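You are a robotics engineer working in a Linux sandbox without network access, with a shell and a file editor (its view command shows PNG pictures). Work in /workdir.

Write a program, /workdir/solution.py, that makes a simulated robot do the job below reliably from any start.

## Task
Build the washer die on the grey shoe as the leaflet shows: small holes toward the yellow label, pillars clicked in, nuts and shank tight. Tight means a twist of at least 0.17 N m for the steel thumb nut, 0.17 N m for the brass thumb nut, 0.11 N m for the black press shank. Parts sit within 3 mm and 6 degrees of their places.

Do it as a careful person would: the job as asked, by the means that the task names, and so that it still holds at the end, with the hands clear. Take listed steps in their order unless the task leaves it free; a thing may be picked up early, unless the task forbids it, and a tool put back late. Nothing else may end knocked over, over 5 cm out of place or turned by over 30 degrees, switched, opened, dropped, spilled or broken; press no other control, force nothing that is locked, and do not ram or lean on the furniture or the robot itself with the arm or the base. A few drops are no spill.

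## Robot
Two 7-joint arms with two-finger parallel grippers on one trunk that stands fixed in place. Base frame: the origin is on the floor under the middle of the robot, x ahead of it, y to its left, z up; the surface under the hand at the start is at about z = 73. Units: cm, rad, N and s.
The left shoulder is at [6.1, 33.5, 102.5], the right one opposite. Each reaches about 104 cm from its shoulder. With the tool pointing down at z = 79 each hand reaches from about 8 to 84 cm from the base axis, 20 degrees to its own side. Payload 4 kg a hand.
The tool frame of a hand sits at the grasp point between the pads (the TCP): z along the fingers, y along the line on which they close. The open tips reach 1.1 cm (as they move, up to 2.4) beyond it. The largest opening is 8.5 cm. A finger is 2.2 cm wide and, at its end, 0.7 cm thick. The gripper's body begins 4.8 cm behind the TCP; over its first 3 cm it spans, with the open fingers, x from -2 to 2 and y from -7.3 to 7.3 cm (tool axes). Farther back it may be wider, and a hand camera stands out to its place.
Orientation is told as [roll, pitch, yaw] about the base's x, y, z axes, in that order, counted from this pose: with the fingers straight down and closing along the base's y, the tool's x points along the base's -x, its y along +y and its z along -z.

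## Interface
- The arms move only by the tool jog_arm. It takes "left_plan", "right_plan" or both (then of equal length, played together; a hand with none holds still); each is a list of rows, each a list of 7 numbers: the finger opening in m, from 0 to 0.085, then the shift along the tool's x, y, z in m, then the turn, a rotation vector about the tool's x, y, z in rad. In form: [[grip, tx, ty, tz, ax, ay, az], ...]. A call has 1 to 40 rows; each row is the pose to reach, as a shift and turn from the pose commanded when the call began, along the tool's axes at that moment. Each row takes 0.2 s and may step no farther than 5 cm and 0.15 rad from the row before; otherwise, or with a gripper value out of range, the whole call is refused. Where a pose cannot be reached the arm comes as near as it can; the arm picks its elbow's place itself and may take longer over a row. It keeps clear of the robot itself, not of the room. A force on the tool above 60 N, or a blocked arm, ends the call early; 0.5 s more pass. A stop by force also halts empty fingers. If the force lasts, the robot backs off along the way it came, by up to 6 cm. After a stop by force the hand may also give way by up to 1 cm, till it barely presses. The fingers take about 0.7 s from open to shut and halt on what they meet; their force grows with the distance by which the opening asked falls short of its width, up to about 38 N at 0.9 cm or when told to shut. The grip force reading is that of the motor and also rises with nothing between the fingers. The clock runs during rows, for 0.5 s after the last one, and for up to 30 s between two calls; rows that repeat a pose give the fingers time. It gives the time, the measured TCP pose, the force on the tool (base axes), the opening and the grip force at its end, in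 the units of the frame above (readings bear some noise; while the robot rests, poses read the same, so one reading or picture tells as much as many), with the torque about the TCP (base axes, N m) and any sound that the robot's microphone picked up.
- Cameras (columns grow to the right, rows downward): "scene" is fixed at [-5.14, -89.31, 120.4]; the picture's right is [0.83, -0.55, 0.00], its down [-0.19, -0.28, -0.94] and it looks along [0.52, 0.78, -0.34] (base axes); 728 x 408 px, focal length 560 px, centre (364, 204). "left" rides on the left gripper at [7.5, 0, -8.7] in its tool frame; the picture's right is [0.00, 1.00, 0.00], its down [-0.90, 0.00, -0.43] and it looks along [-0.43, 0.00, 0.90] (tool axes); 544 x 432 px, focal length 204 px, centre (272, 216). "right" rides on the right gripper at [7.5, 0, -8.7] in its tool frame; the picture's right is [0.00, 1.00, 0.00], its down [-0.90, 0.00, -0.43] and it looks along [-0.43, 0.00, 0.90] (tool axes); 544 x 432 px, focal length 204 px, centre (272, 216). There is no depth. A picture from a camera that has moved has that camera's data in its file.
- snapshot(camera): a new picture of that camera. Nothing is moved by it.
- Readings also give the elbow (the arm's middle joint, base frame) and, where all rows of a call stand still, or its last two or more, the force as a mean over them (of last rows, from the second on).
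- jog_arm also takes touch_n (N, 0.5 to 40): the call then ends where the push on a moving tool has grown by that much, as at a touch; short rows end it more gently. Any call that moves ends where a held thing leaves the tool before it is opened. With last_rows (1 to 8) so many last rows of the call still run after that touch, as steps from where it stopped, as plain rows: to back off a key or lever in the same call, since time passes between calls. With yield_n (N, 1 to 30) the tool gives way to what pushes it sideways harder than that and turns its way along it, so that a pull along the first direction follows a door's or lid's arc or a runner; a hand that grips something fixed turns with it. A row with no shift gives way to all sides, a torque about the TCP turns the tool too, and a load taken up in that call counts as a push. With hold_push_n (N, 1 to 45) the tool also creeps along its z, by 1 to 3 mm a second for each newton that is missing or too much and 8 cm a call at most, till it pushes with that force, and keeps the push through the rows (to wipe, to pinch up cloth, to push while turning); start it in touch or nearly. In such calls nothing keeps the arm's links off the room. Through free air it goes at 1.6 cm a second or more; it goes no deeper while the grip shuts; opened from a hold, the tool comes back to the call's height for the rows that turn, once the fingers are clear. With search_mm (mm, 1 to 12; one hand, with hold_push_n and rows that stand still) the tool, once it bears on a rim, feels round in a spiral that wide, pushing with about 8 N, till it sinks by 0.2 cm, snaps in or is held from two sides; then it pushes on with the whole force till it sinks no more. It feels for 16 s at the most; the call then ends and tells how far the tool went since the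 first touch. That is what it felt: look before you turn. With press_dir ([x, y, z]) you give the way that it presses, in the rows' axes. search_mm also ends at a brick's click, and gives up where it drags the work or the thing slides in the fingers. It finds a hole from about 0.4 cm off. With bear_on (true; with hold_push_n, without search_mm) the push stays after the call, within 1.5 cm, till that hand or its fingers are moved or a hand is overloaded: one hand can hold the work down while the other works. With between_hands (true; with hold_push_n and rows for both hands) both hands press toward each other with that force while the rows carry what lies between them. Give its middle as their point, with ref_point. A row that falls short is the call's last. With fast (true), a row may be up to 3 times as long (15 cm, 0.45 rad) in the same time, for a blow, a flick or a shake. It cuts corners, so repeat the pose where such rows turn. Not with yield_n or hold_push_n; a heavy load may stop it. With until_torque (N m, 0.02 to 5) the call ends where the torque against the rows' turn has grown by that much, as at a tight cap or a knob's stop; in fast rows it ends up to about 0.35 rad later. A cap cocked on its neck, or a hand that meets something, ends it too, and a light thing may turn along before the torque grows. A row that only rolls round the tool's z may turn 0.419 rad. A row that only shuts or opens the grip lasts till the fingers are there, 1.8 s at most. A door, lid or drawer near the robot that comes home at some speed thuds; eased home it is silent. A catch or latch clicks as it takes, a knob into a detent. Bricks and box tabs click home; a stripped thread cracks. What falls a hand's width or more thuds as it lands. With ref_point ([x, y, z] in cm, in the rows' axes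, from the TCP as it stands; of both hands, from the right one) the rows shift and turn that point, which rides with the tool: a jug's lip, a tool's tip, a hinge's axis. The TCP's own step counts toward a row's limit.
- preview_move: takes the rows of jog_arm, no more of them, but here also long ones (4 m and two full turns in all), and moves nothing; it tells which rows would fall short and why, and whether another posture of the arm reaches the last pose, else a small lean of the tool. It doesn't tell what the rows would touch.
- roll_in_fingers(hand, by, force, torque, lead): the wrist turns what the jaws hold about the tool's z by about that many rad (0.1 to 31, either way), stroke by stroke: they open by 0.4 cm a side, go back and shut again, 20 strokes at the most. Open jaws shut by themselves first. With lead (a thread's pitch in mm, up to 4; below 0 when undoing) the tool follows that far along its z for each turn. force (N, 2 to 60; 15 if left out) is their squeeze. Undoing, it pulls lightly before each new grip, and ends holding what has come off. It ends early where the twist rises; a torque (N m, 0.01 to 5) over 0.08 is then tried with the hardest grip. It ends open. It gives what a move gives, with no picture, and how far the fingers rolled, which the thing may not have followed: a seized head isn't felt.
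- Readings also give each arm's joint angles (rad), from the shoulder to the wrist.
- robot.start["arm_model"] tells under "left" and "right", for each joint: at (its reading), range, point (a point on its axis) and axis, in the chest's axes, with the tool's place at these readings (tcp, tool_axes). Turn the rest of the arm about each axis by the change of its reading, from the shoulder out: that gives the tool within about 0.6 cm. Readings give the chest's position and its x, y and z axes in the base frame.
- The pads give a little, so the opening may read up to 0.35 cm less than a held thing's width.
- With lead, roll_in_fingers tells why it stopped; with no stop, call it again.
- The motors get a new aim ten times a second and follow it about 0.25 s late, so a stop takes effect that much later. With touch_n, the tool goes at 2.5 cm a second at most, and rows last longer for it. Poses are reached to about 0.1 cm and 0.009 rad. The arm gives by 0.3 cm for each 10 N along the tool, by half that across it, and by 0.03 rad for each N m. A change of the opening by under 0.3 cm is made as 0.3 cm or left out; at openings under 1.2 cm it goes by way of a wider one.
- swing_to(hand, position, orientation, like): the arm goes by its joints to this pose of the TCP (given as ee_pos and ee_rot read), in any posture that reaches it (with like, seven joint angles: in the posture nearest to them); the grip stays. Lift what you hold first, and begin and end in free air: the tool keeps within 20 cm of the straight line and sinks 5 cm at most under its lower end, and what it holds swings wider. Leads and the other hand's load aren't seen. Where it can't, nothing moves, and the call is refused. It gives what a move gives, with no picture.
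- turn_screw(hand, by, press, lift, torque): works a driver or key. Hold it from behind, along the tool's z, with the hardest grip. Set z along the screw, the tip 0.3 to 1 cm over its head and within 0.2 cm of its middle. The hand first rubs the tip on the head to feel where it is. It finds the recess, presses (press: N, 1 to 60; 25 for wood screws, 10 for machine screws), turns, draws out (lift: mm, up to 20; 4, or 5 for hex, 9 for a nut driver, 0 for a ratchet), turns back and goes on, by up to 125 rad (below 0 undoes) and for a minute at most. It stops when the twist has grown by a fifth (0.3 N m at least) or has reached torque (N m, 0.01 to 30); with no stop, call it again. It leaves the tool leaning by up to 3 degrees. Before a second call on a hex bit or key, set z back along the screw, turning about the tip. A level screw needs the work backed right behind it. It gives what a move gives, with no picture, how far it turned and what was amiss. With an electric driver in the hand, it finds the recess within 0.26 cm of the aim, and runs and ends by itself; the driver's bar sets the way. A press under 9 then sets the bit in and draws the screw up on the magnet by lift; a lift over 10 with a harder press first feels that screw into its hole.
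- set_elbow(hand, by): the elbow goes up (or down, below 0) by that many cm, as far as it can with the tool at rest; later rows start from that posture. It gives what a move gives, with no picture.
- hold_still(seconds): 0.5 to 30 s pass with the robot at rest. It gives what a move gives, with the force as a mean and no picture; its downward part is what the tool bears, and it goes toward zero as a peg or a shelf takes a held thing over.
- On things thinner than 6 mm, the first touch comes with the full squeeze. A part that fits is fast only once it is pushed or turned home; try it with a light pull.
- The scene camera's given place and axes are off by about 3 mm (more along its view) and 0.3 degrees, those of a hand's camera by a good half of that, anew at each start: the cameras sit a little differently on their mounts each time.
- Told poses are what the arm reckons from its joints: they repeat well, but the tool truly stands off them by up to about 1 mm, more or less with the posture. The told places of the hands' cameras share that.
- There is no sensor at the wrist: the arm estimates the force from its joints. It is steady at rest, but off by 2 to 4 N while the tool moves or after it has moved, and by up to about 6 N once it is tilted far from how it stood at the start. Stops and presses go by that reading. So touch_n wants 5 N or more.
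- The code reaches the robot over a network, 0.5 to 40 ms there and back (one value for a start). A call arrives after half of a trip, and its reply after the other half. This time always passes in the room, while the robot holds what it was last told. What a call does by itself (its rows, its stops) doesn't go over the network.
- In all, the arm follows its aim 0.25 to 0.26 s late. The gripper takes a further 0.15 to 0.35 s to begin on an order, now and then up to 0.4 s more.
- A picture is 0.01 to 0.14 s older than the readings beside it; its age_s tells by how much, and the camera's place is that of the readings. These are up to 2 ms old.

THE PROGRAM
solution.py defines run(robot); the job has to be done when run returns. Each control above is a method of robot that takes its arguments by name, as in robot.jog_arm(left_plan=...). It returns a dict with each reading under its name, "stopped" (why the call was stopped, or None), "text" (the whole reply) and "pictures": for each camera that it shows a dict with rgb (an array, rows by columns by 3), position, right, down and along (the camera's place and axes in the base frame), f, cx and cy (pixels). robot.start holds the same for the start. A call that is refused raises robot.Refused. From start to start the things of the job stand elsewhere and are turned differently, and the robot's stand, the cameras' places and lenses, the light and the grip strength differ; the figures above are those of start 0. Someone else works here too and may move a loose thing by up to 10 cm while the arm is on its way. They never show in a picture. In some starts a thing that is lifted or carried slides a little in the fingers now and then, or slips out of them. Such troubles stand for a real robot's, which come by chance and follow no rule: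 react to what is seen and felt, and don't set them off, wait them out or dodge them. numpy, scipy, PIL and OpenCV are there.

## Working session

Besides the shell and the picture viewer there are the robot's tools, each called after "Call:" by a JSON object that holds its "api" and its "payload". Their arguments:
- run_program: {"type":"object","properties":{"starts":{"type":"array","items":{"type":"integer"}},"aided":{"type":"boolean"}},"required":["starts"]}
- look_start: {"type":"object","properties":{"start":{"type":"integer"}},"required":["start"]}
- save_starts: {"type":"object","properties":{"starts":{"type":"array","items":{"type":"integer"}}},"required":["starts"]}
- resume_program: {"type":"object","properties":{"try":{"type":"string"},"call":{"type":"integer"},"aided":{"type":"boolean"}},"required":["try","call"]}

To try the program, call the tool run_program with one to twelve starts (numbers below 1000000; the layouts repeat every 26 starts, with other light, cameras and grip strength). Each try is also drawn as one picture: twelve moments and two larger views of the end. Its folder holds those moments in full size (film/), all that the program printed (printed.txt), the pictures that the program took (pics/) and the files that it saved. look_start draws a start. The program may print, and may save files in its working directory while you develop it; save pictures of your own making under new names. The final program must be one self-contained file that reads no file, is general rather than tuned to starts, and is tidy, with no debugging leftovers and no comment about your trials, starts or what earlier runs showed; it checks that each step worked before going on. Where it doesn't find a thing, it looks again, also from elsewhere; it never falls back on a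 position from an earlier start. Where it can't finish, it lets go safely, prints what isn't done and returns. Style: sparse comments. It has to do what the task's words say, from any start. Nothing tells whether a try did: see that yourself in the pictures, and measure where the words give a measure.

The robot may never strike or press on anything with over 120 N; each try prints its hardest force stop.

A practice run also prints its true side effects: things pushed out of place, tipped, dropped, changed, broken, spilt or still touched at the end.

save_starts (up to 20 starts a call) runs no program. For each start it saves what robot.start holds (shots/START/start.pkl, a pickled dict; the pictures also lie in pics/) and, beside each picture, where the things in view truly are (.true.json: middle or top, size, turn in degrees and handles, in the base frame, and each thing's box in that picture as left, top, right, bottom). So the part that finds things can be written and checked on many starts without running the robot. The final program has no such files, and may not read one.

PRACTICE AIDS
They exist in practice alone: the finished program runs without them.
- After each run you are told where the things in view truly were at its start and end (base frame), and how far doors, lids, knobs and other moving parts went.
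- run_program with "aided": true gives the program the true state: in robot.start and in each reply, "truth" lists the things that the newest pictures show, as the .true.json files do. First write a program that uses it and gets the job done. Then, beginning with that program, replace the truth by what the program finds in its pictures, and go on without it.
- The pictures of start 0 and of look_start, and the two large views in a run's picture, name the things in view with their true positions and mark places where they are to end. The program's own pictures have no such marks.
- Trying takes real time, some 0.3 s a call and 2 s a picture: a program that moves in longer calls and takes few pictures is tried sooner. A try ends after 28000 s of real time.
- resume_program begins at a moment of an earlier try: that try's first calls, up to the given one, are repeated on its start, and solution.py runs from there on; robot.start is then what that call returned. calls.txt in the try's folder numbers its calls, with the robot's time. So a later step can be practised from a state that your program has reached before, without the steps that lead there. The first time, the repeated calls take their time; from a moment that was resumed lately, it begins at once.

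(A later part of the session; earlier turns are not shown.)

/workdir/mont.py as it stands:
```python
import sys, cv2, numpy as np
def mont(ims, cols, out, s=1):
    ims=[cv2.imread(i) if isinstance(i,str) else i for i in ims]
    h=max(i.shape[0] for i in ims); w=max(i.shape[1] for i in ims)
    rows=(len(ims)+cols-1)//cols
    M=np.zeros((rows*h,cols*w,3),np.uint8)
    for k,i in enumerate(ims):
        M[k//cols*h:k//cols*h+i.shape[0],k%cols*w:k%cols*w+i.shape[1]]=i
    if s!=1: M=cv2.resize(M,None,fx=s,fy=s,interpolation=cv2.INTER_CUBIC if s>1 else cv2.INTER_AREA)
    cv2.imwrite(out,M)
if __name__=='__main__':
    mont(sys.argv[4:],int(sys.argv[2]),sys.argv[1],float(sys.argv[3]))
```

View /workdir/v/a.png

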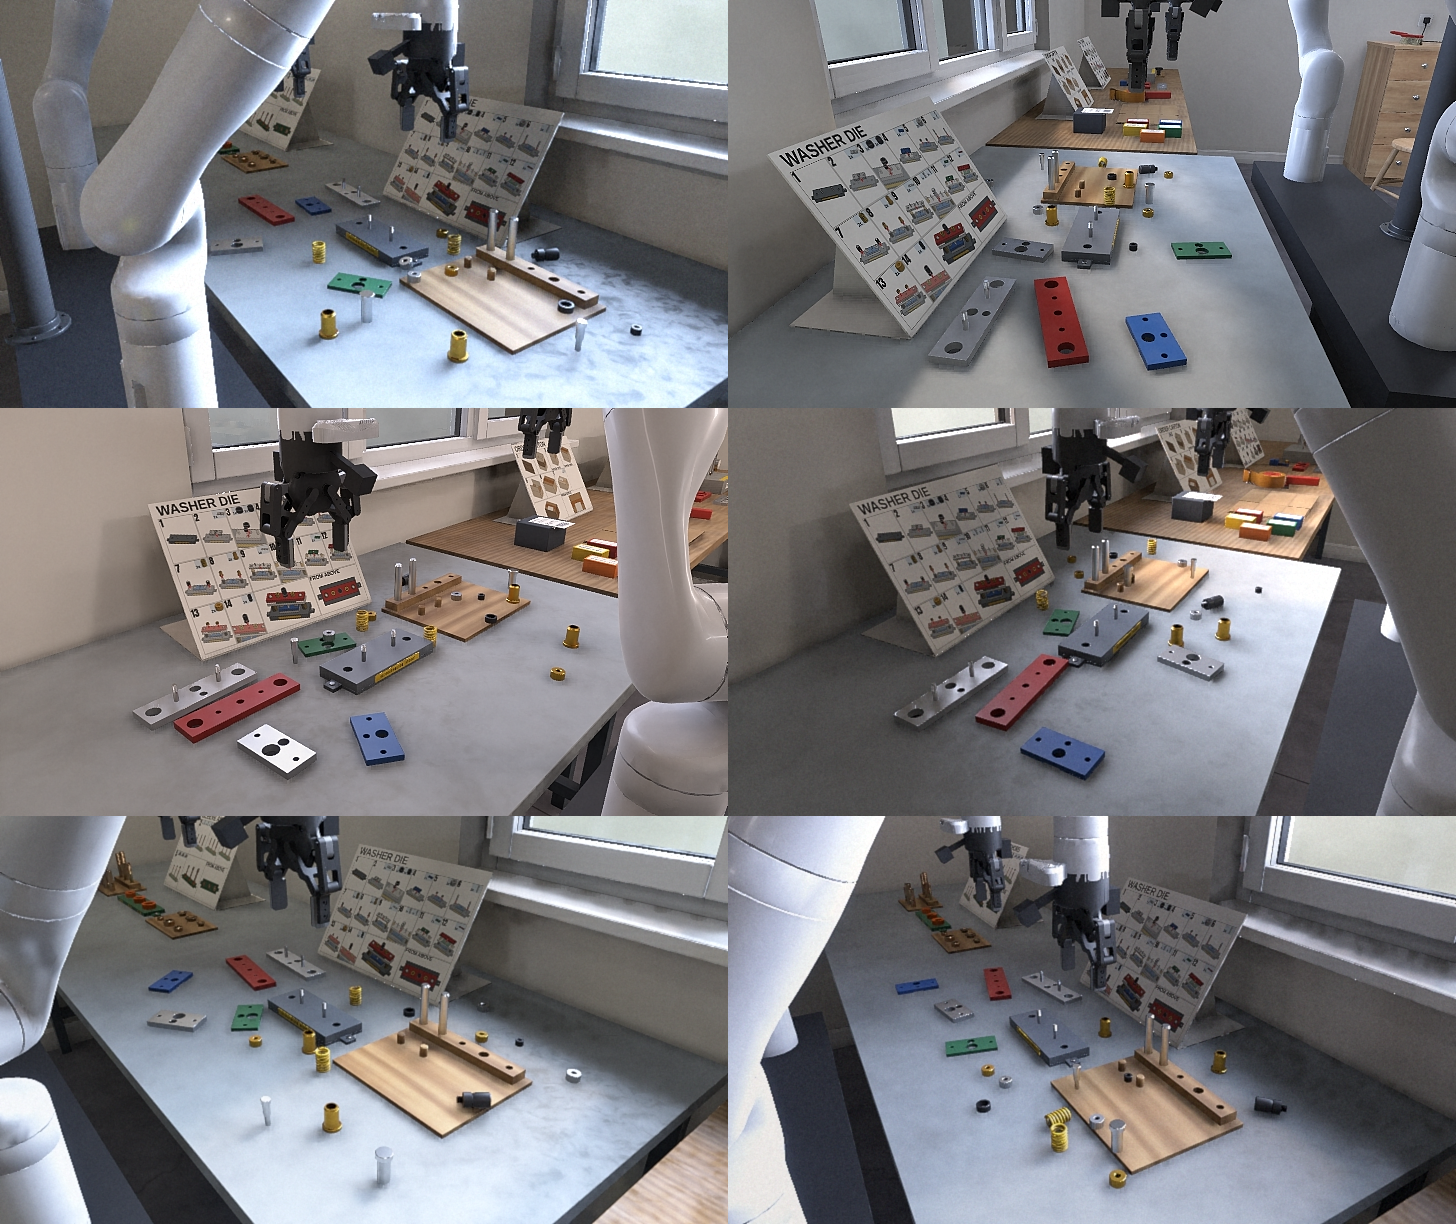

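View /workdir/v/b.png

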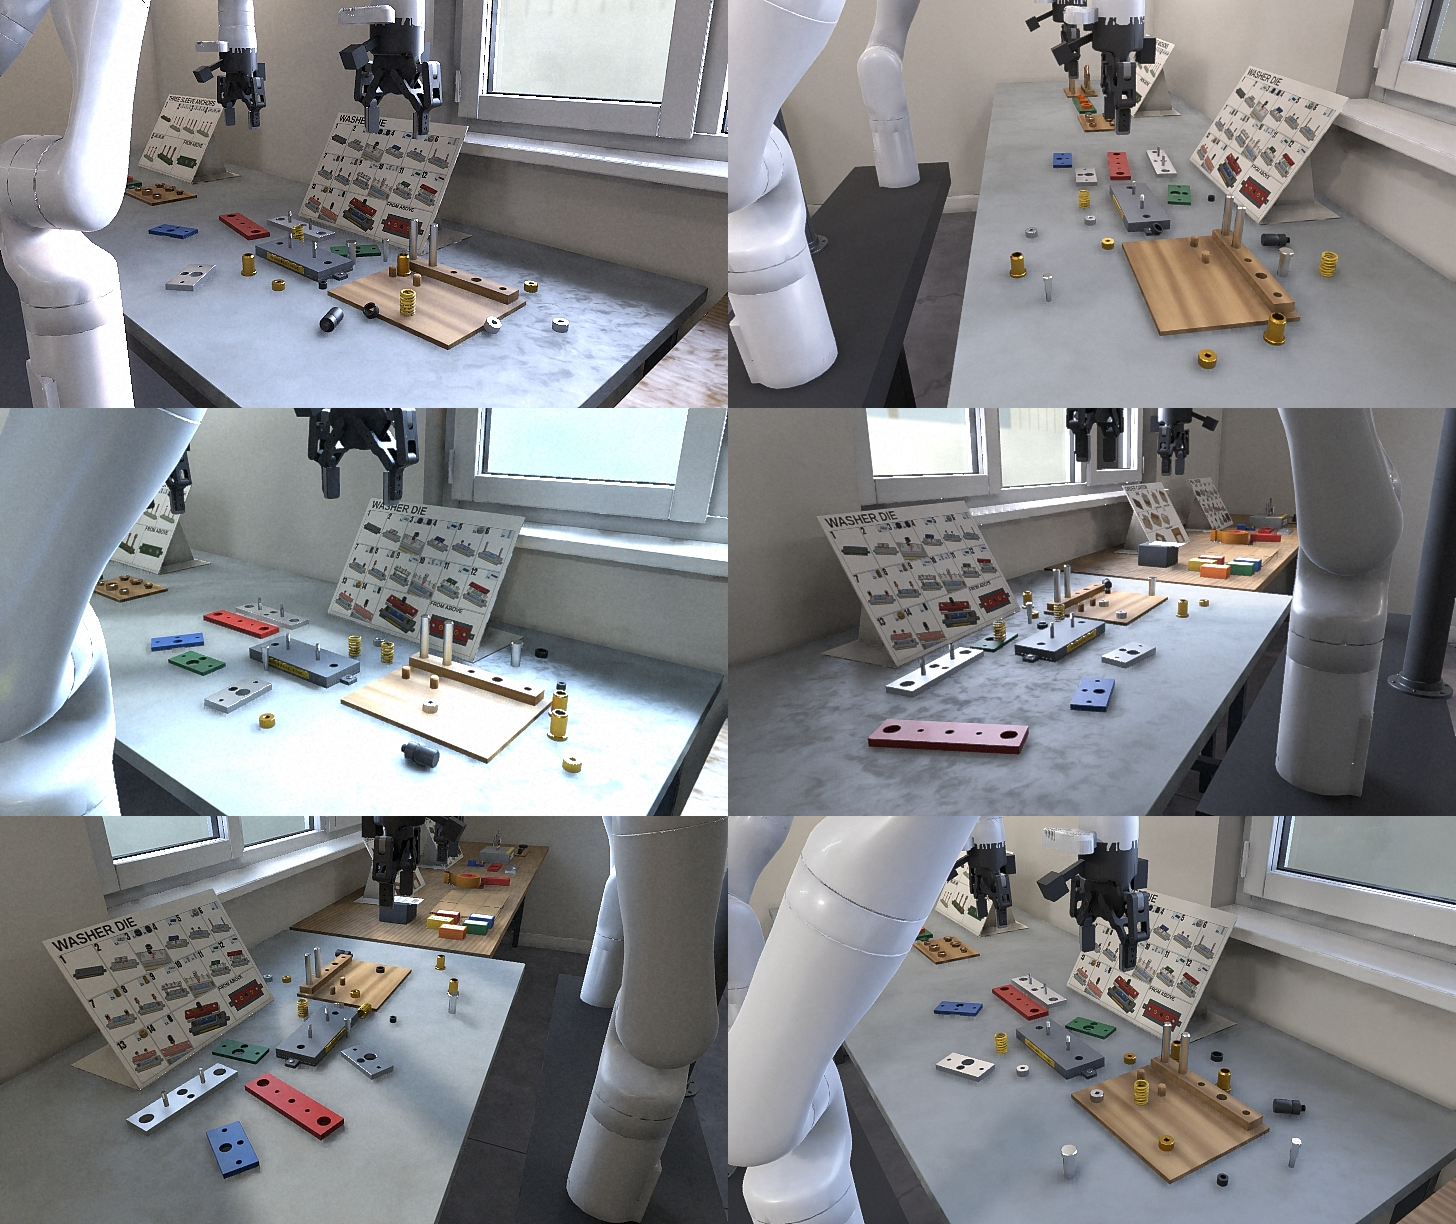

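```bash
cd /workdir; cat > geo.py <<'E'
import numpy as np, json
def cam(p):
    c=json.load(open(p)); return {k:np.array(v,float) for k,v in c.items()}
def ray(c,u,v): return c['along']+c['right']*(u-c['cx'])/c['f']+c['down']*(v-c['cy'])/c['f']
def back(c,u,v,z):
    d=ray(c,u,v); return c['position']+d*(z-c['position'][2])/d[2]
E
python3 - <<'E'
from geo import *
c=cam('shots/0/pics/000_scene.json')
for p in [(523,238),(380,190),(401,278),(514,354),(607,310)]: print(back(c,*p,73))
for p in [(563,111),(425,95)]:
    for z in (90,95,100): print(back(c,*p,z))
import json
for s in range(13):
    print(s,[len(json.load(open(f'shots/{s}/pics/000_{c}.true.json'))['things']) for c in ['scene','left','right']], sorted(set(t['name'] for c in ['scene','left','right'] for t in json.load(open(f'shots/{s}/pics/000_{c}.true.json'))['things'])))
E
```

```text
[ 83.57611562 -17.0147123   73.        ]
[76.79887762 26.00818541 73.        ]
[ 50.97170002 -17.20675229  73.        ]
[ 50.27151861 -44.72065681  73.        ]
[ 72.1108037  -44.74749298  73.        ]
[133.86555299  14.36858231  90.        ]
[111.00279756  -2.68381609  95.        ]
[ 88.14004214 -19.7362145  100.        ]
[119.14489634  59.62540114  90.        ]
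[98.70330155 35.12944701 95.        ]
[ 78.26170675  10.63349287 100.        ]
0 [16, 16, 16] ['blue stripper plate', 'brass guide bush', 'brass thumb nut', 'green spacer plate', 'guide pillar', 'large die ring', 'large round punch', 'long punch plate', 'red top plate', 'small die ring', 'small round punch', 'steel die plate', 'steel thumb nut', 'yellow die spring']
1 [16, 16, 16] ['blue stripper plate', 'brass guide bush', 'brass thumb nut', 'green spacer plate', 'guide pillar', 'large die ring', 'large round punch', 'long punch plate', 'red top plate', 'small die ring', 'small round punch', 'steel die plate', 'steel thumb nut', 'yellow die spring']
2 [16, 16, 16] ['blue stripper plate', 'brass guide bush', 'brass thumb nut', 'green spacer plate', 'guide pillar', 'large die ring', 'large round punch', 'long punch plate', 'red top plate', 'small die ring', 'small round punch', 'steel die plate', 'steel thumb nut', 'yellow die spring']
3 [16, 16, 16] ['blue stripper plate', 'brass guide bush', 'brass thumb nut', 'green spacer plate', 'guide pillar', 'large die ring', 'large round punch', 'long punch plate', 'red top plate', 'small die ring', 'small round punch', 'steel die plate', 'steel thumb nut', 'yellow die spring']
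4 [16, 16, 16] ['blue stripper plate', 'brass guide bush', 'brass thumb nut', 'green spacer plate', 'guide pillar', 'large die ring', 'large round punch', 'long punch plate', 'red top plate', 'small die ring', 'small round punch', 'steel die plate', 'steel thumb nut', 'yellow die spring']
5 [16, 16, 16] ['blue stripper plate', 'brass guide bush', 'brass thumb nut', 'green spacer plate', 'guide pillar', 'large die ring', 'large round punch', 'long punch plate', 'red top plate', 'small die ring', 'small round punch', 'steel die plate', 'steel thumb nut', 'yellow die spring']
6 [16, 16, 16] ['blue stripper plate', 'brass guide bush', 'brass thumb nut', 'green spacer plate', 'guide pillar', 'large die ring', 'large round punch', 'long punch plate', 'red top plate', 'small die ring', 'small round punch', 'steel die plate', 'steel thumb nut', 'yellow die spring']
7 [16, 16, 16] ['blue stripper plate', 'brass guide bush', 'brass thumb nut', 'green spacer plate', 'guide pillar', 'large die ring', 'large round punch', 'long punch plate', 'red top plate', 'small die ring', 'small round punch', 'steel die plate', 'steel thumb nut', 'yellow die spring']
8 [16, 16, 16] ['blue stripper plate', 'brass guide bush', 'brass thumb nut', 'green spacer plate', 'guide pillar', 'large die ring', 'large round punch', 'long punch plate', 'red top plate', 'small die ring', 'small round punch', 'steel die plate', 'steel thumb nut', 'yellow die spring']
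9 [16, 16, 16] ['blue stripper plate', 'brass guide bush', 'brass thumb nut', 'green spacer plate', 'guide pillar', 'large die ring', 'large round punch', 'long punch plate', 'red top plate', 'small die ring', 'small round punch', 'steel die plate', 'steel thumb nut', 'yellow die spring']
10 [16, 16, 16] ['blue stripper plate', 'brass guide bush', 'brass thumb nut', 'green spacer plate', 'guide pillar', 'large die ring', 'large round punch', 'long punch plate', 'red top plate', 'small die ring', 'small round punch', 'steel die plate', 'steel thumb nut', 'yellow die spring']
11 [16, 16, 16] ['blue stripper plate', 'brass guide bush', 'brass thumb nut', 'green spacer plate', 'guide pillar', 'large die ring', 'large round punch', 'long punch plate', 'red top plate', 'small die ring', 'small round punch', 'steel die plate', 'steel thumb nut', 'yellow die spring']
12 [16, 16, 16] ['blue stripper plate', 'brass guide bush', 'brass thumb nut', 'green spacer plate', 'guide pillar', 'large die ring', 'large round punch', 'long punch plate', 'red top plate', 'small die ring', 'small round punch', 'steel die plate', 'steel thumb nut', 'yellow die spring']
```

```bash
cd /workdir; cat > lib0.py <<'E'
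import numpy as np, cv2, pickle
from scipy.spatial.transform import Rotation as Rot
R0=np.diag([-1.,1,-1])
def rmat(rpy): return Rot.from_euler('xyz',rpy).as_matrix()@R0
class Arm:
    def __init__(s,robot,side):
        s.r=robot; s.side=side; st=robot.start
        s.p=np.array(st[side+'_ee_pos'],float); s.R=rmat(st[side+'_ee_rot']); s.g=0.085; s.last=st
    def rows(s,p,R,g,step=4.0,astep=0.13,n=None):
        d=s.R.T@(np.array(p)-s.p)/100; w=Rot.from_matrix(s.R.T@R).as_rotvec()
        n=n or max(1,int(np.ceil(max(np.linalg.norm(d)*100/step,np.linalg.norm(w)/astep))))
        return [[g,*(d*k/n),*(w*k/n)] for k in range(1,n+1)]
    def go(s,p=None,R=None,g=None,step=4.0,hold=0,**kw):
        p=s.p if p is None else np.array(p,float); R=s.R if R is None else R; g=s.g if g is None else g
        rows=s.rows(p,R,g,step); rows+= [rows[-1]]*hold
        rows=[[float(x) for x in r] for r in rows]
        out=s.r.jog_arm(**{s.side+'_plan':rows},**kw)
        s.p=p; s.R=R; s.g=g; s.last=out
        m=np.array(out[s.side+'_ee_pos'])
        if out['stopped'] or np.linalg.norm(m-p)>0.5:
            print('STOP',out['stopped'],m,p); s.p=m; s.R=rmat(out[s.side+'_ee_rot'])
        return out
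    def cam_to(s,c,R):
        return s.go(np.array(c)-R@np.array([7.5,0,-8.7]),R)
E
cat > solution.py <<'E'
exec(open('/workdir/lib0.py').read())
def run(robot):
    L=Arm(robot,'left'); Rr=Arm(robot,'right')
    o=Rr.go([45,-40,103]); print(o['text']); print(o.keys(), o['pictures'].keys())
    R=rmat([0,-0.6,0])
    for c in [(58,3,105),(70,13,104),(70,3,104),(70,-7,104),(66,-7,98),(66,3,98),(66,13,98),(63,13,93),(63,3,93),(63,-7,93)]:
        o=L.cam_to(c,R); print(c,o['left_ee_pos'],o['pictures'].keys())
        if 'left' not in o['pictures']: robot.snapshot(camera='left')
E
```

```text
(no output)
```

Call:
{"api": "run_program", "payload": {"starts": [0]}}

```text
start 0: the program ran to its end; ended at 17 s after 21 calls; force stops 0; side effects: none; picture: runs/003_start0/film.png
truly, at the start (base frame, cm): steel die plate middle [31.6, 13.8, 73.6], turned 159.0 degrees; small die ring middle [70.1, -50.4, 73.6], turned 115.0 degrees; large die ring middle [65.6, -41.0, 74.5], turned 171.0 degrees; blue stripper plate middle [56.4, 26.7, 73.5], turned 85.0 degrees; long punch plate middle [68.7, 28.4, 75.1], turned -93.0 degrees; green spacer plate middle [43.4, -14.4, 73.4], turned 126.0 degrees; red top plate middle [45.4, 30.7, 73.6], turned -88.0 degrees; small round punch middle [59.1, -48.3, 75.4], turned -27.0 degrees; large round punch middle [38.2, -24.4, 75.4], turned 0.0 degrees; yellow die spring middle [42.5, -1.2, 75.0], turned 169.0 degrees; brass guide bush middle [43.5, -39.9, 75.0], turned 110.0 degrees; yellow die spring middle [66.8, -13.2, 75.0], turned 2.0 degrees; brass guide bush middle [31.1, -24.5, 75.0], turned 78.0 degrees; steel thumb nut middle [51.9, -19.2, 74.6], turned 58.0 degrees; brass thumb nut middle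 [70.7, -5.0, 73.7], turned 90.0 degrees; guide pillar middle [70.0, -20.0, 78.9], turned -90.0 degrees
truly, at the end (base frame, cm): steel die plate middle [31.6, 13.8, 73.6], turned 159.0 degrees; small die ring middle [70.1, -50.4, 73.6], turned 115.0 degrees; large die ring middle [65.6, -41.0, 74.5], turned 171.0 degrees; blue stripper plate middle [56.4, 26.7, 73.5], turned 85.0 degrees; long punch plate middle [68.7, 28.4, 75.1], turned -93.0 degrees; green spacer plate middle [43.4, -14.4, 73.4], turned 126.0 degrees; red top plate middle [45.4, 30.7, 73.6], turned -88.0 degrees; small round punch middle [59.1, -48.3, 75.4], turned -27.0 degrees; large round punch middle [38.2, -24.4, 75.4], turned 0.0 degrees; yellow die spring middle [42.5, -1.2, 75.0], turned 169.0 degrees; brass guide bush middle [43.5, -39.9, 75.0], turned 110.0 degrees; yellow die spring middle [66.8, -13.2, 75.0], turned 2.0 degrees; brass guide bush middle [31.1, -24.5, 75.0], turned 78.0 degrees; steel thumb nut middle [51.9, -19.2, 74.6], turned 58.0 degrees; brass thumb nut middle [70.7, -5.0, 73.7], turned 90.0 degrees; guide pillar middle [70.0, -20.0, 78.9], turned -90.0 degrees
time: 1.4
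left_ee_pos: [44.32, 12.28, 104.79]
left_ee_rot: [0.0, 0.0, 0.0]
left_force: [-0.6, 0.4, 0.2]
left_ft_torque: [-0.03, -0.11, -0.01]
left_width: 8.51
left_finger_force: 0.1
left_joint angles: [0.122, 0.361, -0.534, 1.463, 0.185, 1.368, 2.475]
left_elbow: [20.5, 31.81, 141.99]
right_ee_pos: [44.91, -40.09, 103.03]
right_ee_rot: [0.003, -0.002, 0.002]
right_force: [2.5, -0.4, 0.0]
right_ft_torque: [0.29, 0.65, -0.01]
right_width: 8.51
right_finger_force: 0.2
right_joint angles: [-1.054, 0.668, -1.515, 1.62, 0.667, 1.494, 2.642]
right_elbow: [17.6, -55.78, 135.9]
right joints allow a turn about the tool's z of: [6.283, -0.873]
chest position: [-0.0, -0.03, 102.49]
chest axes: [[1.0, 0.0, 0.0001], [0.0, 1.0, 0.0], [-0.0001, 0.0, 1.0]]
dict_keys(['stopped', 'text', 'time', 'left_ee_pos', 'left_ee_rot', 'left_force', 'left_ft_torque', 'left_width', 'left_finger_force', 'left_joint angles', 'left_elbow', 'right_ee_pos', 'right_ee_rot', 'right_force', 'right_ft_torque', 'right_width', 'right_finger_force', 'right_joint angles', 'right_elbow', "right joints allow a turn about the tool's z of", 'chest position', 'chest axes', 'pictures']) dict_keys([])
(58, 3, 105) [69.07, 2.95, 102.13] dict_keys([])
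(70, 13, 104) [81.07, 12.96, 101.04] dict_keys([])
(70, 3, 104) [81.12, 3.05, 101.1] dict_keys([])
STOP None [ 81.03  -6.09 101.06] [ 81.10240663  -7.         101.0543987 ]
(70, -7, 104) [81.03, -6.09, 101.06] dict_keys([])
(66, -7, 98) [77.14, -6.96, 95.37] dict_keys([])
(66, 3, 98) [77.09, 2.92, 94.93] dict_keys([])
(66, 13, 98) [77.05, 12.93, 95.0] dict_keys([])
(63, 13, 93) [74.0, 12.9, 90.01] dict_keys([])
(63, 3, 93) [74.03, 2.98, 90.07] dict_keys([])
(63, -7, 93) [74.16, -6.94, 90.03] dict_keys([])
```

```bash
cd /workdir; ls -R runs/003_start0 | head -60; cat runs/003_start0/calls.txt | head -30; python3 mont.py v/a.png 3 1 runs/003_start0/pics/*left.png
```

```text
runs/003_start0:
calls.txt
film
film.png
pics
printed.txt
solution.py

runs/003_start0/film:
00_0s.png
01_0s.png
02_6s.png
03_6s.png
04_6s.png
05_11s.png
06_11s.png
07_17s.png
08_17s.png
09_17s.png
10_17s.png
11_17s.png

runs/003_start0/pics:
000_left.json
000_left.png
000_right.json
000_right.png
000_scene.json
000_scene.png
003_left.json
003_left.png
005_left.json
005_left.png
008_left.json
008_left.png
010_left.json
010_left.png
012_left.json
012_left.png
015_left.json
015_left.png
017_left.json
017_left.png
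019_left.json
019_left.png
021_left.json
021_left.png
024_left.json
024_left.png
1 1.4 s jog_arm
2 3.3 s jog_arm
3 3.3 s snapshot
4 4.6 s jog_arm
5 4.7 s snapshot
6 5.8 s jog_arm
7 5.8 s snapshot
8 7.6 s jog_arm
9 7.6 s snapshot
10 9.0 s jog_arm
11 9.0 s snapshot
12 10.9 s jog_arm
13 10.9 s snapshot
14 12.2 s jog_arm
15 12.2 s snapshot
16 13.1 s jog_arm
17 13.1 s snapshot
18 15.0 s jog_arm
19 15.0 s snapshot
20 16.9 s jog_arm
21 16.9 s snapshot
```

View /workdir/v/a.png

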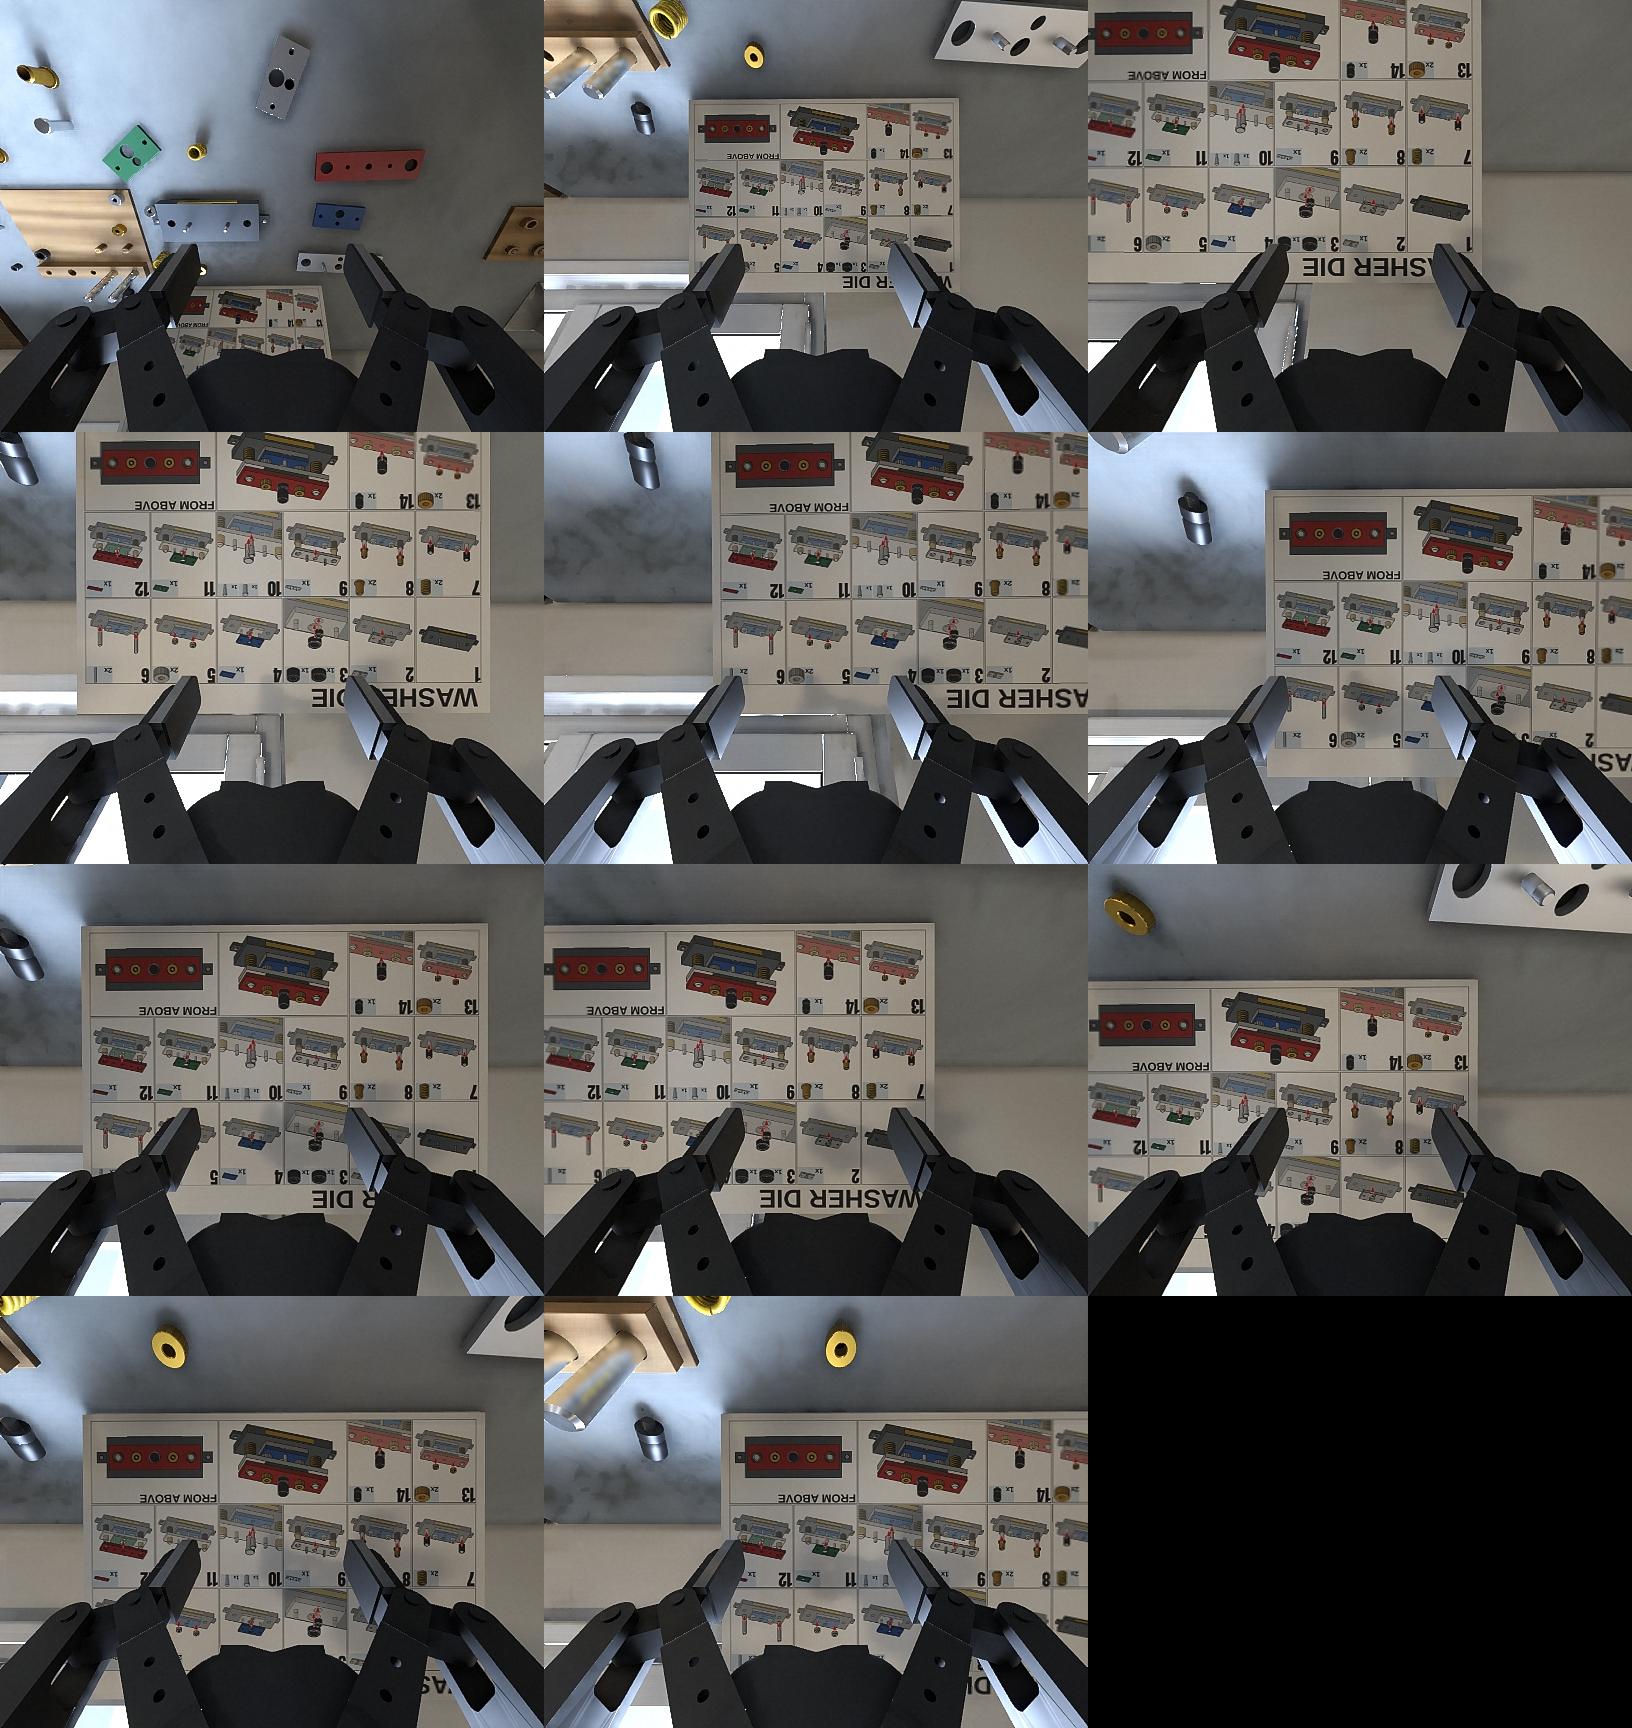

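```bash
cd /workdir; python3 - <<'E'
import cv2
a=cv2.imread('runs/003_start0/pics/008_left.png')[0:285,75:495]
a=cv2.resize(a[::-1,::-1],None,fx=4,fy=4,interpolation=cv2.INTER_CUBIC)
cv2.imwrite('v/a.png',a)
E
```

```text
(no output)
```

View /workdir/v/a.png

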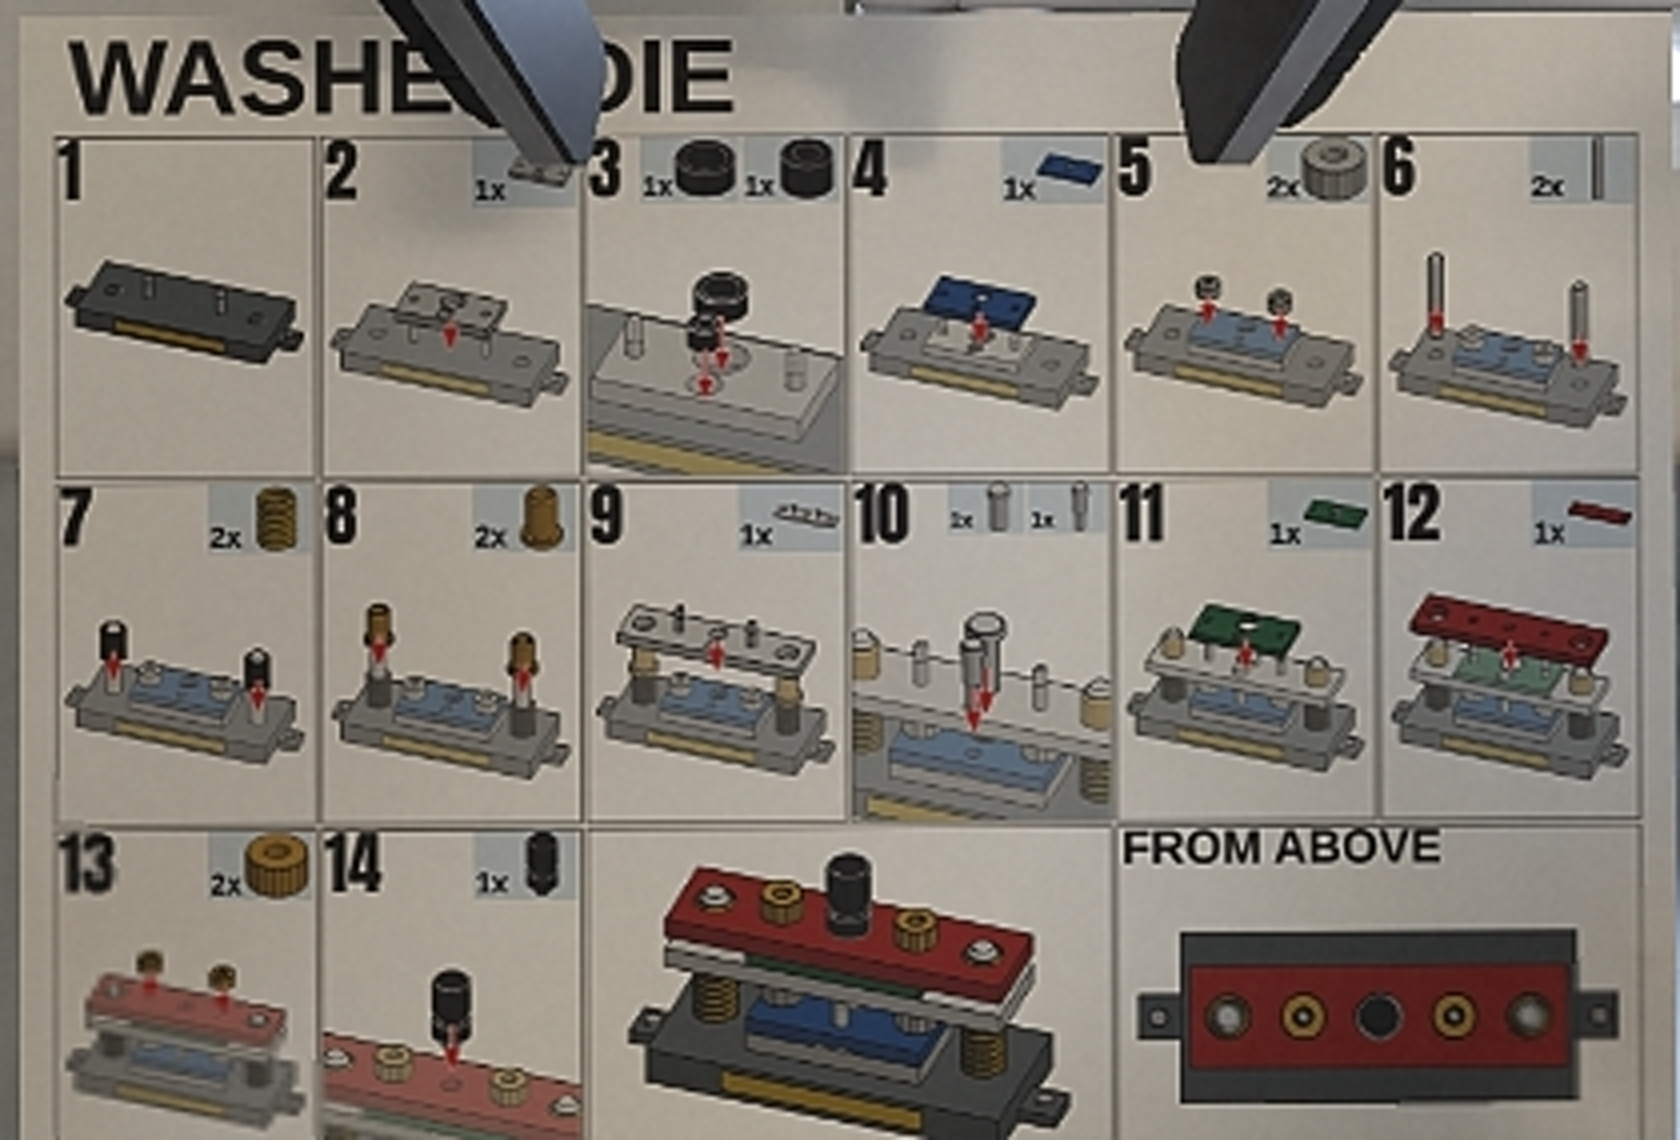

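```bash
cd /workdir; python3 - <<'E'
import json, numpy as np, pickle
P={}
for s in range(13):
    for t in json.load(open(f'shots/{s}/pics/000_scene.true.json'))['things']:
        P.setdefault(t['name'],[]).append(t['centre']+[t['yaw']])
        if t['tilt']>0 or t['foot_top_z'][0] not in (73.0,73.9): print(s,t['name'],t['centre'],t['yaw'],t['tilt'],t['foot_top_z'])
for k,v in P.items():
    v=np.array(v); print(k,v.min(0),v.max(0))
for s in range(13):
    d=pickle.load(open(f'shots/{s}/start.pkl','rb')); print(s,d['left_ee_pos'],d['right_ee_pos'],d['chest position'],[p['f'] for p in d['pictures'].values()],d['pictures']['scene']['position'])
E
python3 -c "import torch" ; python3 -c "import numba"; which gcc g++ cc; pip list 2>/dev/null
cat > solution.py <<'E'
exec(open('/workdir/lib0.py').read())
def run(robot):
    L=Arm(robot,'left'); Rr=Arm(robot,'right')
    R=rmat([0,0,0])
    Rr.go([45,-40,100])
    def shot(A,c,R=R):
        o=A.cam_to(c,R); print(c,o[A.side+'_ee_pos']); robot.snapshot(camera=A.side)
    for c in [(31.6,13.8,88),(45.4,30.7,88),(56.4,26.7,88),(68,28.4,89),(60,28.4,89),(57,0,92),(57,-5,92),(57,5,92),(46,0,91),(43.4,-14.4,89)]:
        shot(L,c)
    L.go([45,30,100])
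    for c in [(31,-24.5,90),(38,-24.5,90),(43,-40,90),(52,-20,90),(60,-30,97),(64,-41,90),(58,-48,90),(70,-50,90),(70,-35,97),(70,-20,97)]:
        shot(Rr,c)
E
```

```text
1 yellow die spring [60.8, -36.9, 74.3] -177.0 90 [72.7, 75.8]
5 yellow die spring [46.4, -18.0, 74.2] 97.0 90 [72.7, 75.8]
6 large die ring [49.7, -33.6, 74.2] 54.0 39 [72.6, 75.8]
7 large die ring [63.3, -3.2, 74.2] 71.0 34 [72.8, 75.6]
9 yellow die spring [68.0, 10.7, 75.8] -121.0 0 [73.8, 77.8]
10 yellow die spring [57.3, -4.3, 74.3] 180.0 90 [72.6, 76.0]
steel die plate [  31.6   -4.    73.6 -173. ] [ 69.6  42.9  73.6 169. ]
small die ring [  36.3  -50.4   73.6 -132. ] [ 86.4  13.   74.5 130. ]
large die ring [  37.   -47.    73.6 -165. ] [ 95.5  -2.4  74.5 171. ]
blue stripper plate [  39.5   24.4   73.5 -145. ] [ 58.7  51.6  73.5 149. ]
long punch plate [ 68.1  11.6  75.1 -99. ] [76.4 42.4 75.1 99. ]
green spacer plate [  35.9  -14.4   73.4 -126. ] [ 74.2  21.   73.4 166. ]
red top plate [  45.4   16.9   73.6 -101. ] [68.1 45.2 73.6 94. ]
small round punch [  37.3  -48.3   75.4 -150. ] [ 77.7  24.3  76.3 177. ]
large round punch [  38.2  -49.7   75.4 -127. ] [ 88.  -11.1  76.3 157. ]
yellow die spring [  42.5  -54.8   74.2 -177. ] [ 88.8  12.4  75.9 180. ]
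brass guide bush [  31.1  -48.4   75.  -172. ] [ 80.5   4.5  75.9 179. ]
steel thumb nut [  37.9  -57.2   73.7 -146. ] [ 89.5   0.2  74.6 160. ]
brass thumb nut [  31.3  -53.1   73.7 -169. ] [ 84.6   2.5  74.6 146. ]
guide pillar [ 70.  -25.   78.9 -90. ] [ 75.   -6.9  78.9 -90. ]
0 [44.32, 12.28, 104.79] [47.36, -26.63, 103.28] [0.01, -0.03, 102.49] [560.5, 204.5, 204.5] [ -5.14 -89.31 120.4 ]
1 [48.7, 24.16, 106.82] [43.27, -15.46, 107.26] [-0.0, 0.02, 102.48] [468.0, 204.5, 204.5] [ 45.35  93.59 116.06]
2 [50.26, 34.89, 100.88] [44.09, -13.24, 109.52] [0.0, -0.01, 102.49] [544.9, 204.5, 204.5] [ -0.45  79.79 121.91]
3 [53.4, 10.07, 98.96] [46.35, -28.36, 103.07] [-0.0, 0.02, 102.45] [524.4, 204.5, 204.5] [ 16.3   74.09 121.96]
4 [45.21, 8.06, 109.46] [41.86, -34.7, 107.04] [0.0, 0.0, 102.46] [560.5, 204.5, 204.5] [  5.19 -91.7  127.4 ]
5 [52.2, 24.41, 100.52] [51.19, -18.29, 99.1] [-0.01, 0.01, 102.45] [515.9, 204.5, 204.5] [ 17.33 -80.84 127.27]
6 [53.6, 8.67, 101.05] [49.62, -38.32, 104.54] [0.02, 0.01, 102.5] [560.5, 204.5, 204.5] [ -9.82 -92.91 114.72]
7 [49.23, 23.06, 102.28] [51.85, -16.31, 100.93] [-0.01, 0.01, 102.47] [483.8, 204.5, 204.5] [ 36.9  -87.4  119.52]
8 [44.32, 12.29, 104.25] [45.34, -29.99, 109.29] [-0.0, -0.01, 102.48] [560.5, 204.5, 204.5] [ -5.58 -73.94 116.73]
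9 [43.04, 16.13, 109.61] [46.34, -28.42, 106.59] [-0.01, 0.02, 102.5] [536.8, 204.5, 204.5] [  3.34  92.84 108.43]
10 [42.57, 17.38, 108.04] [43.18, -15.95, 108.72] [-0.0, 0.0, 102.49] [481.9, 204.5, 204.5] [ 17.99  88.14 126.66]
11 [51.03, 18.66, 99.5] [47.86, -25.74, 105.3] [-0.0, 0.01, 102.47] [545.9, 204.5, 204.5] [  6.7  -82.45 129.63]
12 [52.3, 14.71, 99.07] [47.14, -27.07, 103.75] [0.01, -0.01, 102.48] [553.7, 204.5, 204.5] [ 11.43 -87.86 129.71]Traceback (most recent call last):
  File "<string>", line 1, in <module>
    import torch
ModuleNotFoundError: No module named 'torch'
Traceback (most recent call last):
  File "<string>", line 1, in <module>
    import numba
ModuleNotFoundError: No module named 'numba'
which: no gcc in (/usr/local/sbin:/usr/local/bin:/usr/sbin:/usr/bin:/sbin:/bin)
which: no g++ in (/usr/local/sbin:/usr/local/bin:/usr/sbin:/usr/bin:/sbin:/bin)
which: no cc in (/usr/local/sbin:/usr/local/bin:/usr/sbin:/usr/bin:/sbin:/bin)
```

Call:
{"api": "run_program", "payload": {"starts": [0]}}

```text
start 0: the program ran to its end; ended at 40 s after 42 calls; force stops 0; side effects: none; picture: runs/004_start0/film.png
truly, at the start (base frame, cm): steel die plate middle [31.6, 13.8, 73.6], turned 159.0 degrees; small die ring middle [70.1, -50.4, 73.6], turned 115.0 degrees; large die ring middle [65.6, -41.0, 74.5], turned 171.0 degrees; blue stripper plate middle [56.4, 26.7, 73.5], turned 85.0 degrees; long punch plate middle [68.7, 28.4, 75.1], turned -93.0 degrees; green spacer plate middle [43.4, -14.4, 73.4], turned 126.0 degrees; red top plate middle [45.4, 30.7, 73.6], turned -88.0 degrees; small round punch middle [59.1, -48.3, 75.4], turned -27.0 degrees; large round punch middle [38.2, -24.4, 75.4], turned 0.0 degrees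; yellow die spring middle [42.5, -1.2, 75.0], turned 169.0 degrees; brass guide bush middle [43.5, -39.9, 75.0], turned 110.0 degrees; yellow die spring middle [66.8, -13.2, 75.0], turned 2.0 degrees; brass guide bush middle [31.1, -24.5, 75.0], turned 78.0 degrees; steel thumb nut middle [51.9, -19.2, 74.6], turned 58.0 degrees; brass thumb nut middle [70.7, -5.0, 73.7], turned 90.0 degrees; guide pillar middle [70.0, -20.0, 78.9], turned -90.0 degrees
truly, at the end (base frame, cm): steel die plate middle [31.6, 13.8, 73.6], turned 159.0 degrees; small die ring middle [70.1, -50.4, 73.6], turned 115.0 degrees; large die ring middle [65.6, -41.0, 74.5], turned 171.0 degrees; blue stripper plate middle [56.4, 26.7, 73.5], turned 85.0 degrees; long punch plate middle [68.7, 28.4, 75.1], turned -93.0 degrees; green spacer plate middle [43.4, -14.4, 73.4], turned 126.0 degrees; red top plate middle [45.4, 30.7, 73.6], turned -88.0 degrees; small round punch middle [59.1, -48.3, 75.4], turned -27.0 degrees; large round punch middle [38.2, -24.4, 75.4], turned 0.0 degrees; yellow die spring middle [42.5, -1.2, 75.0], turned 169.0 degrees; brass guide bush middle [43.5, -39.9, 75.0], turned 110.0 degrees; yellow die spring middle [66.8, -13.2, 75.0], turned 2.0 degrees; brass guide bush middle [31.1, -24.5, 75.0], turned 78.0 degrees; steel thumb nut middle [51.9, -19.2, 74.6], turned 58.0 degrees; brass thumb nut middle [70.7, -5.0, 73.7], turned 90.0 degrees; guide pillar middle [70.0, -20.0, 78.9], turned -90.0 degrees
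(31.6, 13.8, 88) [39.04, 13.84, 79.27]
(45.4, 30.7, 88) [52.96, 30.75, 79.31]
(56.4, 26.7, 88) [63.87, 26.68, 79.2]
(68, 28.4, 89) [75.44, 28.34, 80.19]
(60, 28.4, 89) [67.47, 28.36, 80.35]
(57, 0, 92) [64.54, 0.04, 83.3]
(57, -5, 92) [64.49, -5.01, 83.32]
(57, 5, 92) [64.52, 4.91, 83.23]
(46, 0, 91) [53.55, -0.11, 82.31]
(43.4, -14.4, 89) [50.98, -14.34, 80.38]
(31, -24.5, 90) [38.41, -24.45, 81.29]
(38, -24.5, 90) [45.51, -24.52, 81.32]
(43, -40, 90) [50.52, -40.01, 81.33]
(52, -20, 90) [59.59, -20.13, 81.33]
(60, -30, 97) [67.53, -30.03, 88.33]
(64, -41, 90) [71.52, -40.93, 81.24]
(58, -48, 90) [65.46, -48.02, 81.35]
STOP None [ 74.35 -49.65  81.23] [ 77.5 -50.   81.3]
(70, -50, 90) [74.35, -49.65, 81.23]
(70, -35, 97) [77.32, -34.94, 88.28]
STOP None [ 77.46 -29.92  88.3 ] [ 77.5 -20.   88.3]
(70, -20, 97) [77.46, -29.92, 88.3]
```

```bash
cd /workdir; python3 mont.py v/a.png 3 1 $(ls runs/004_start0/pics/*left.png | tail -n +2 | head -9); python3 mont.py v/b.png 3 1 $(ls runs/004_start0/pics/*right.png | tail -n +2| head -9); ls runs/004_start0/pics/*.png | xargs -n1 basename | tr '\n' ' '
```

```text
000_left.png 000_right.png 000_scene.png 003_left.png 006_left.png 008_left.png 010_left.png 012_left.png 015_left.png 017_left.png 019_left.png 021_left.png 024_left.png 028_right.png 030_right.png 032_right.png 035_right.png 037_right.png 039_right.png 041_right.png 044_right.png 046_right.png 048_right.png 
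```

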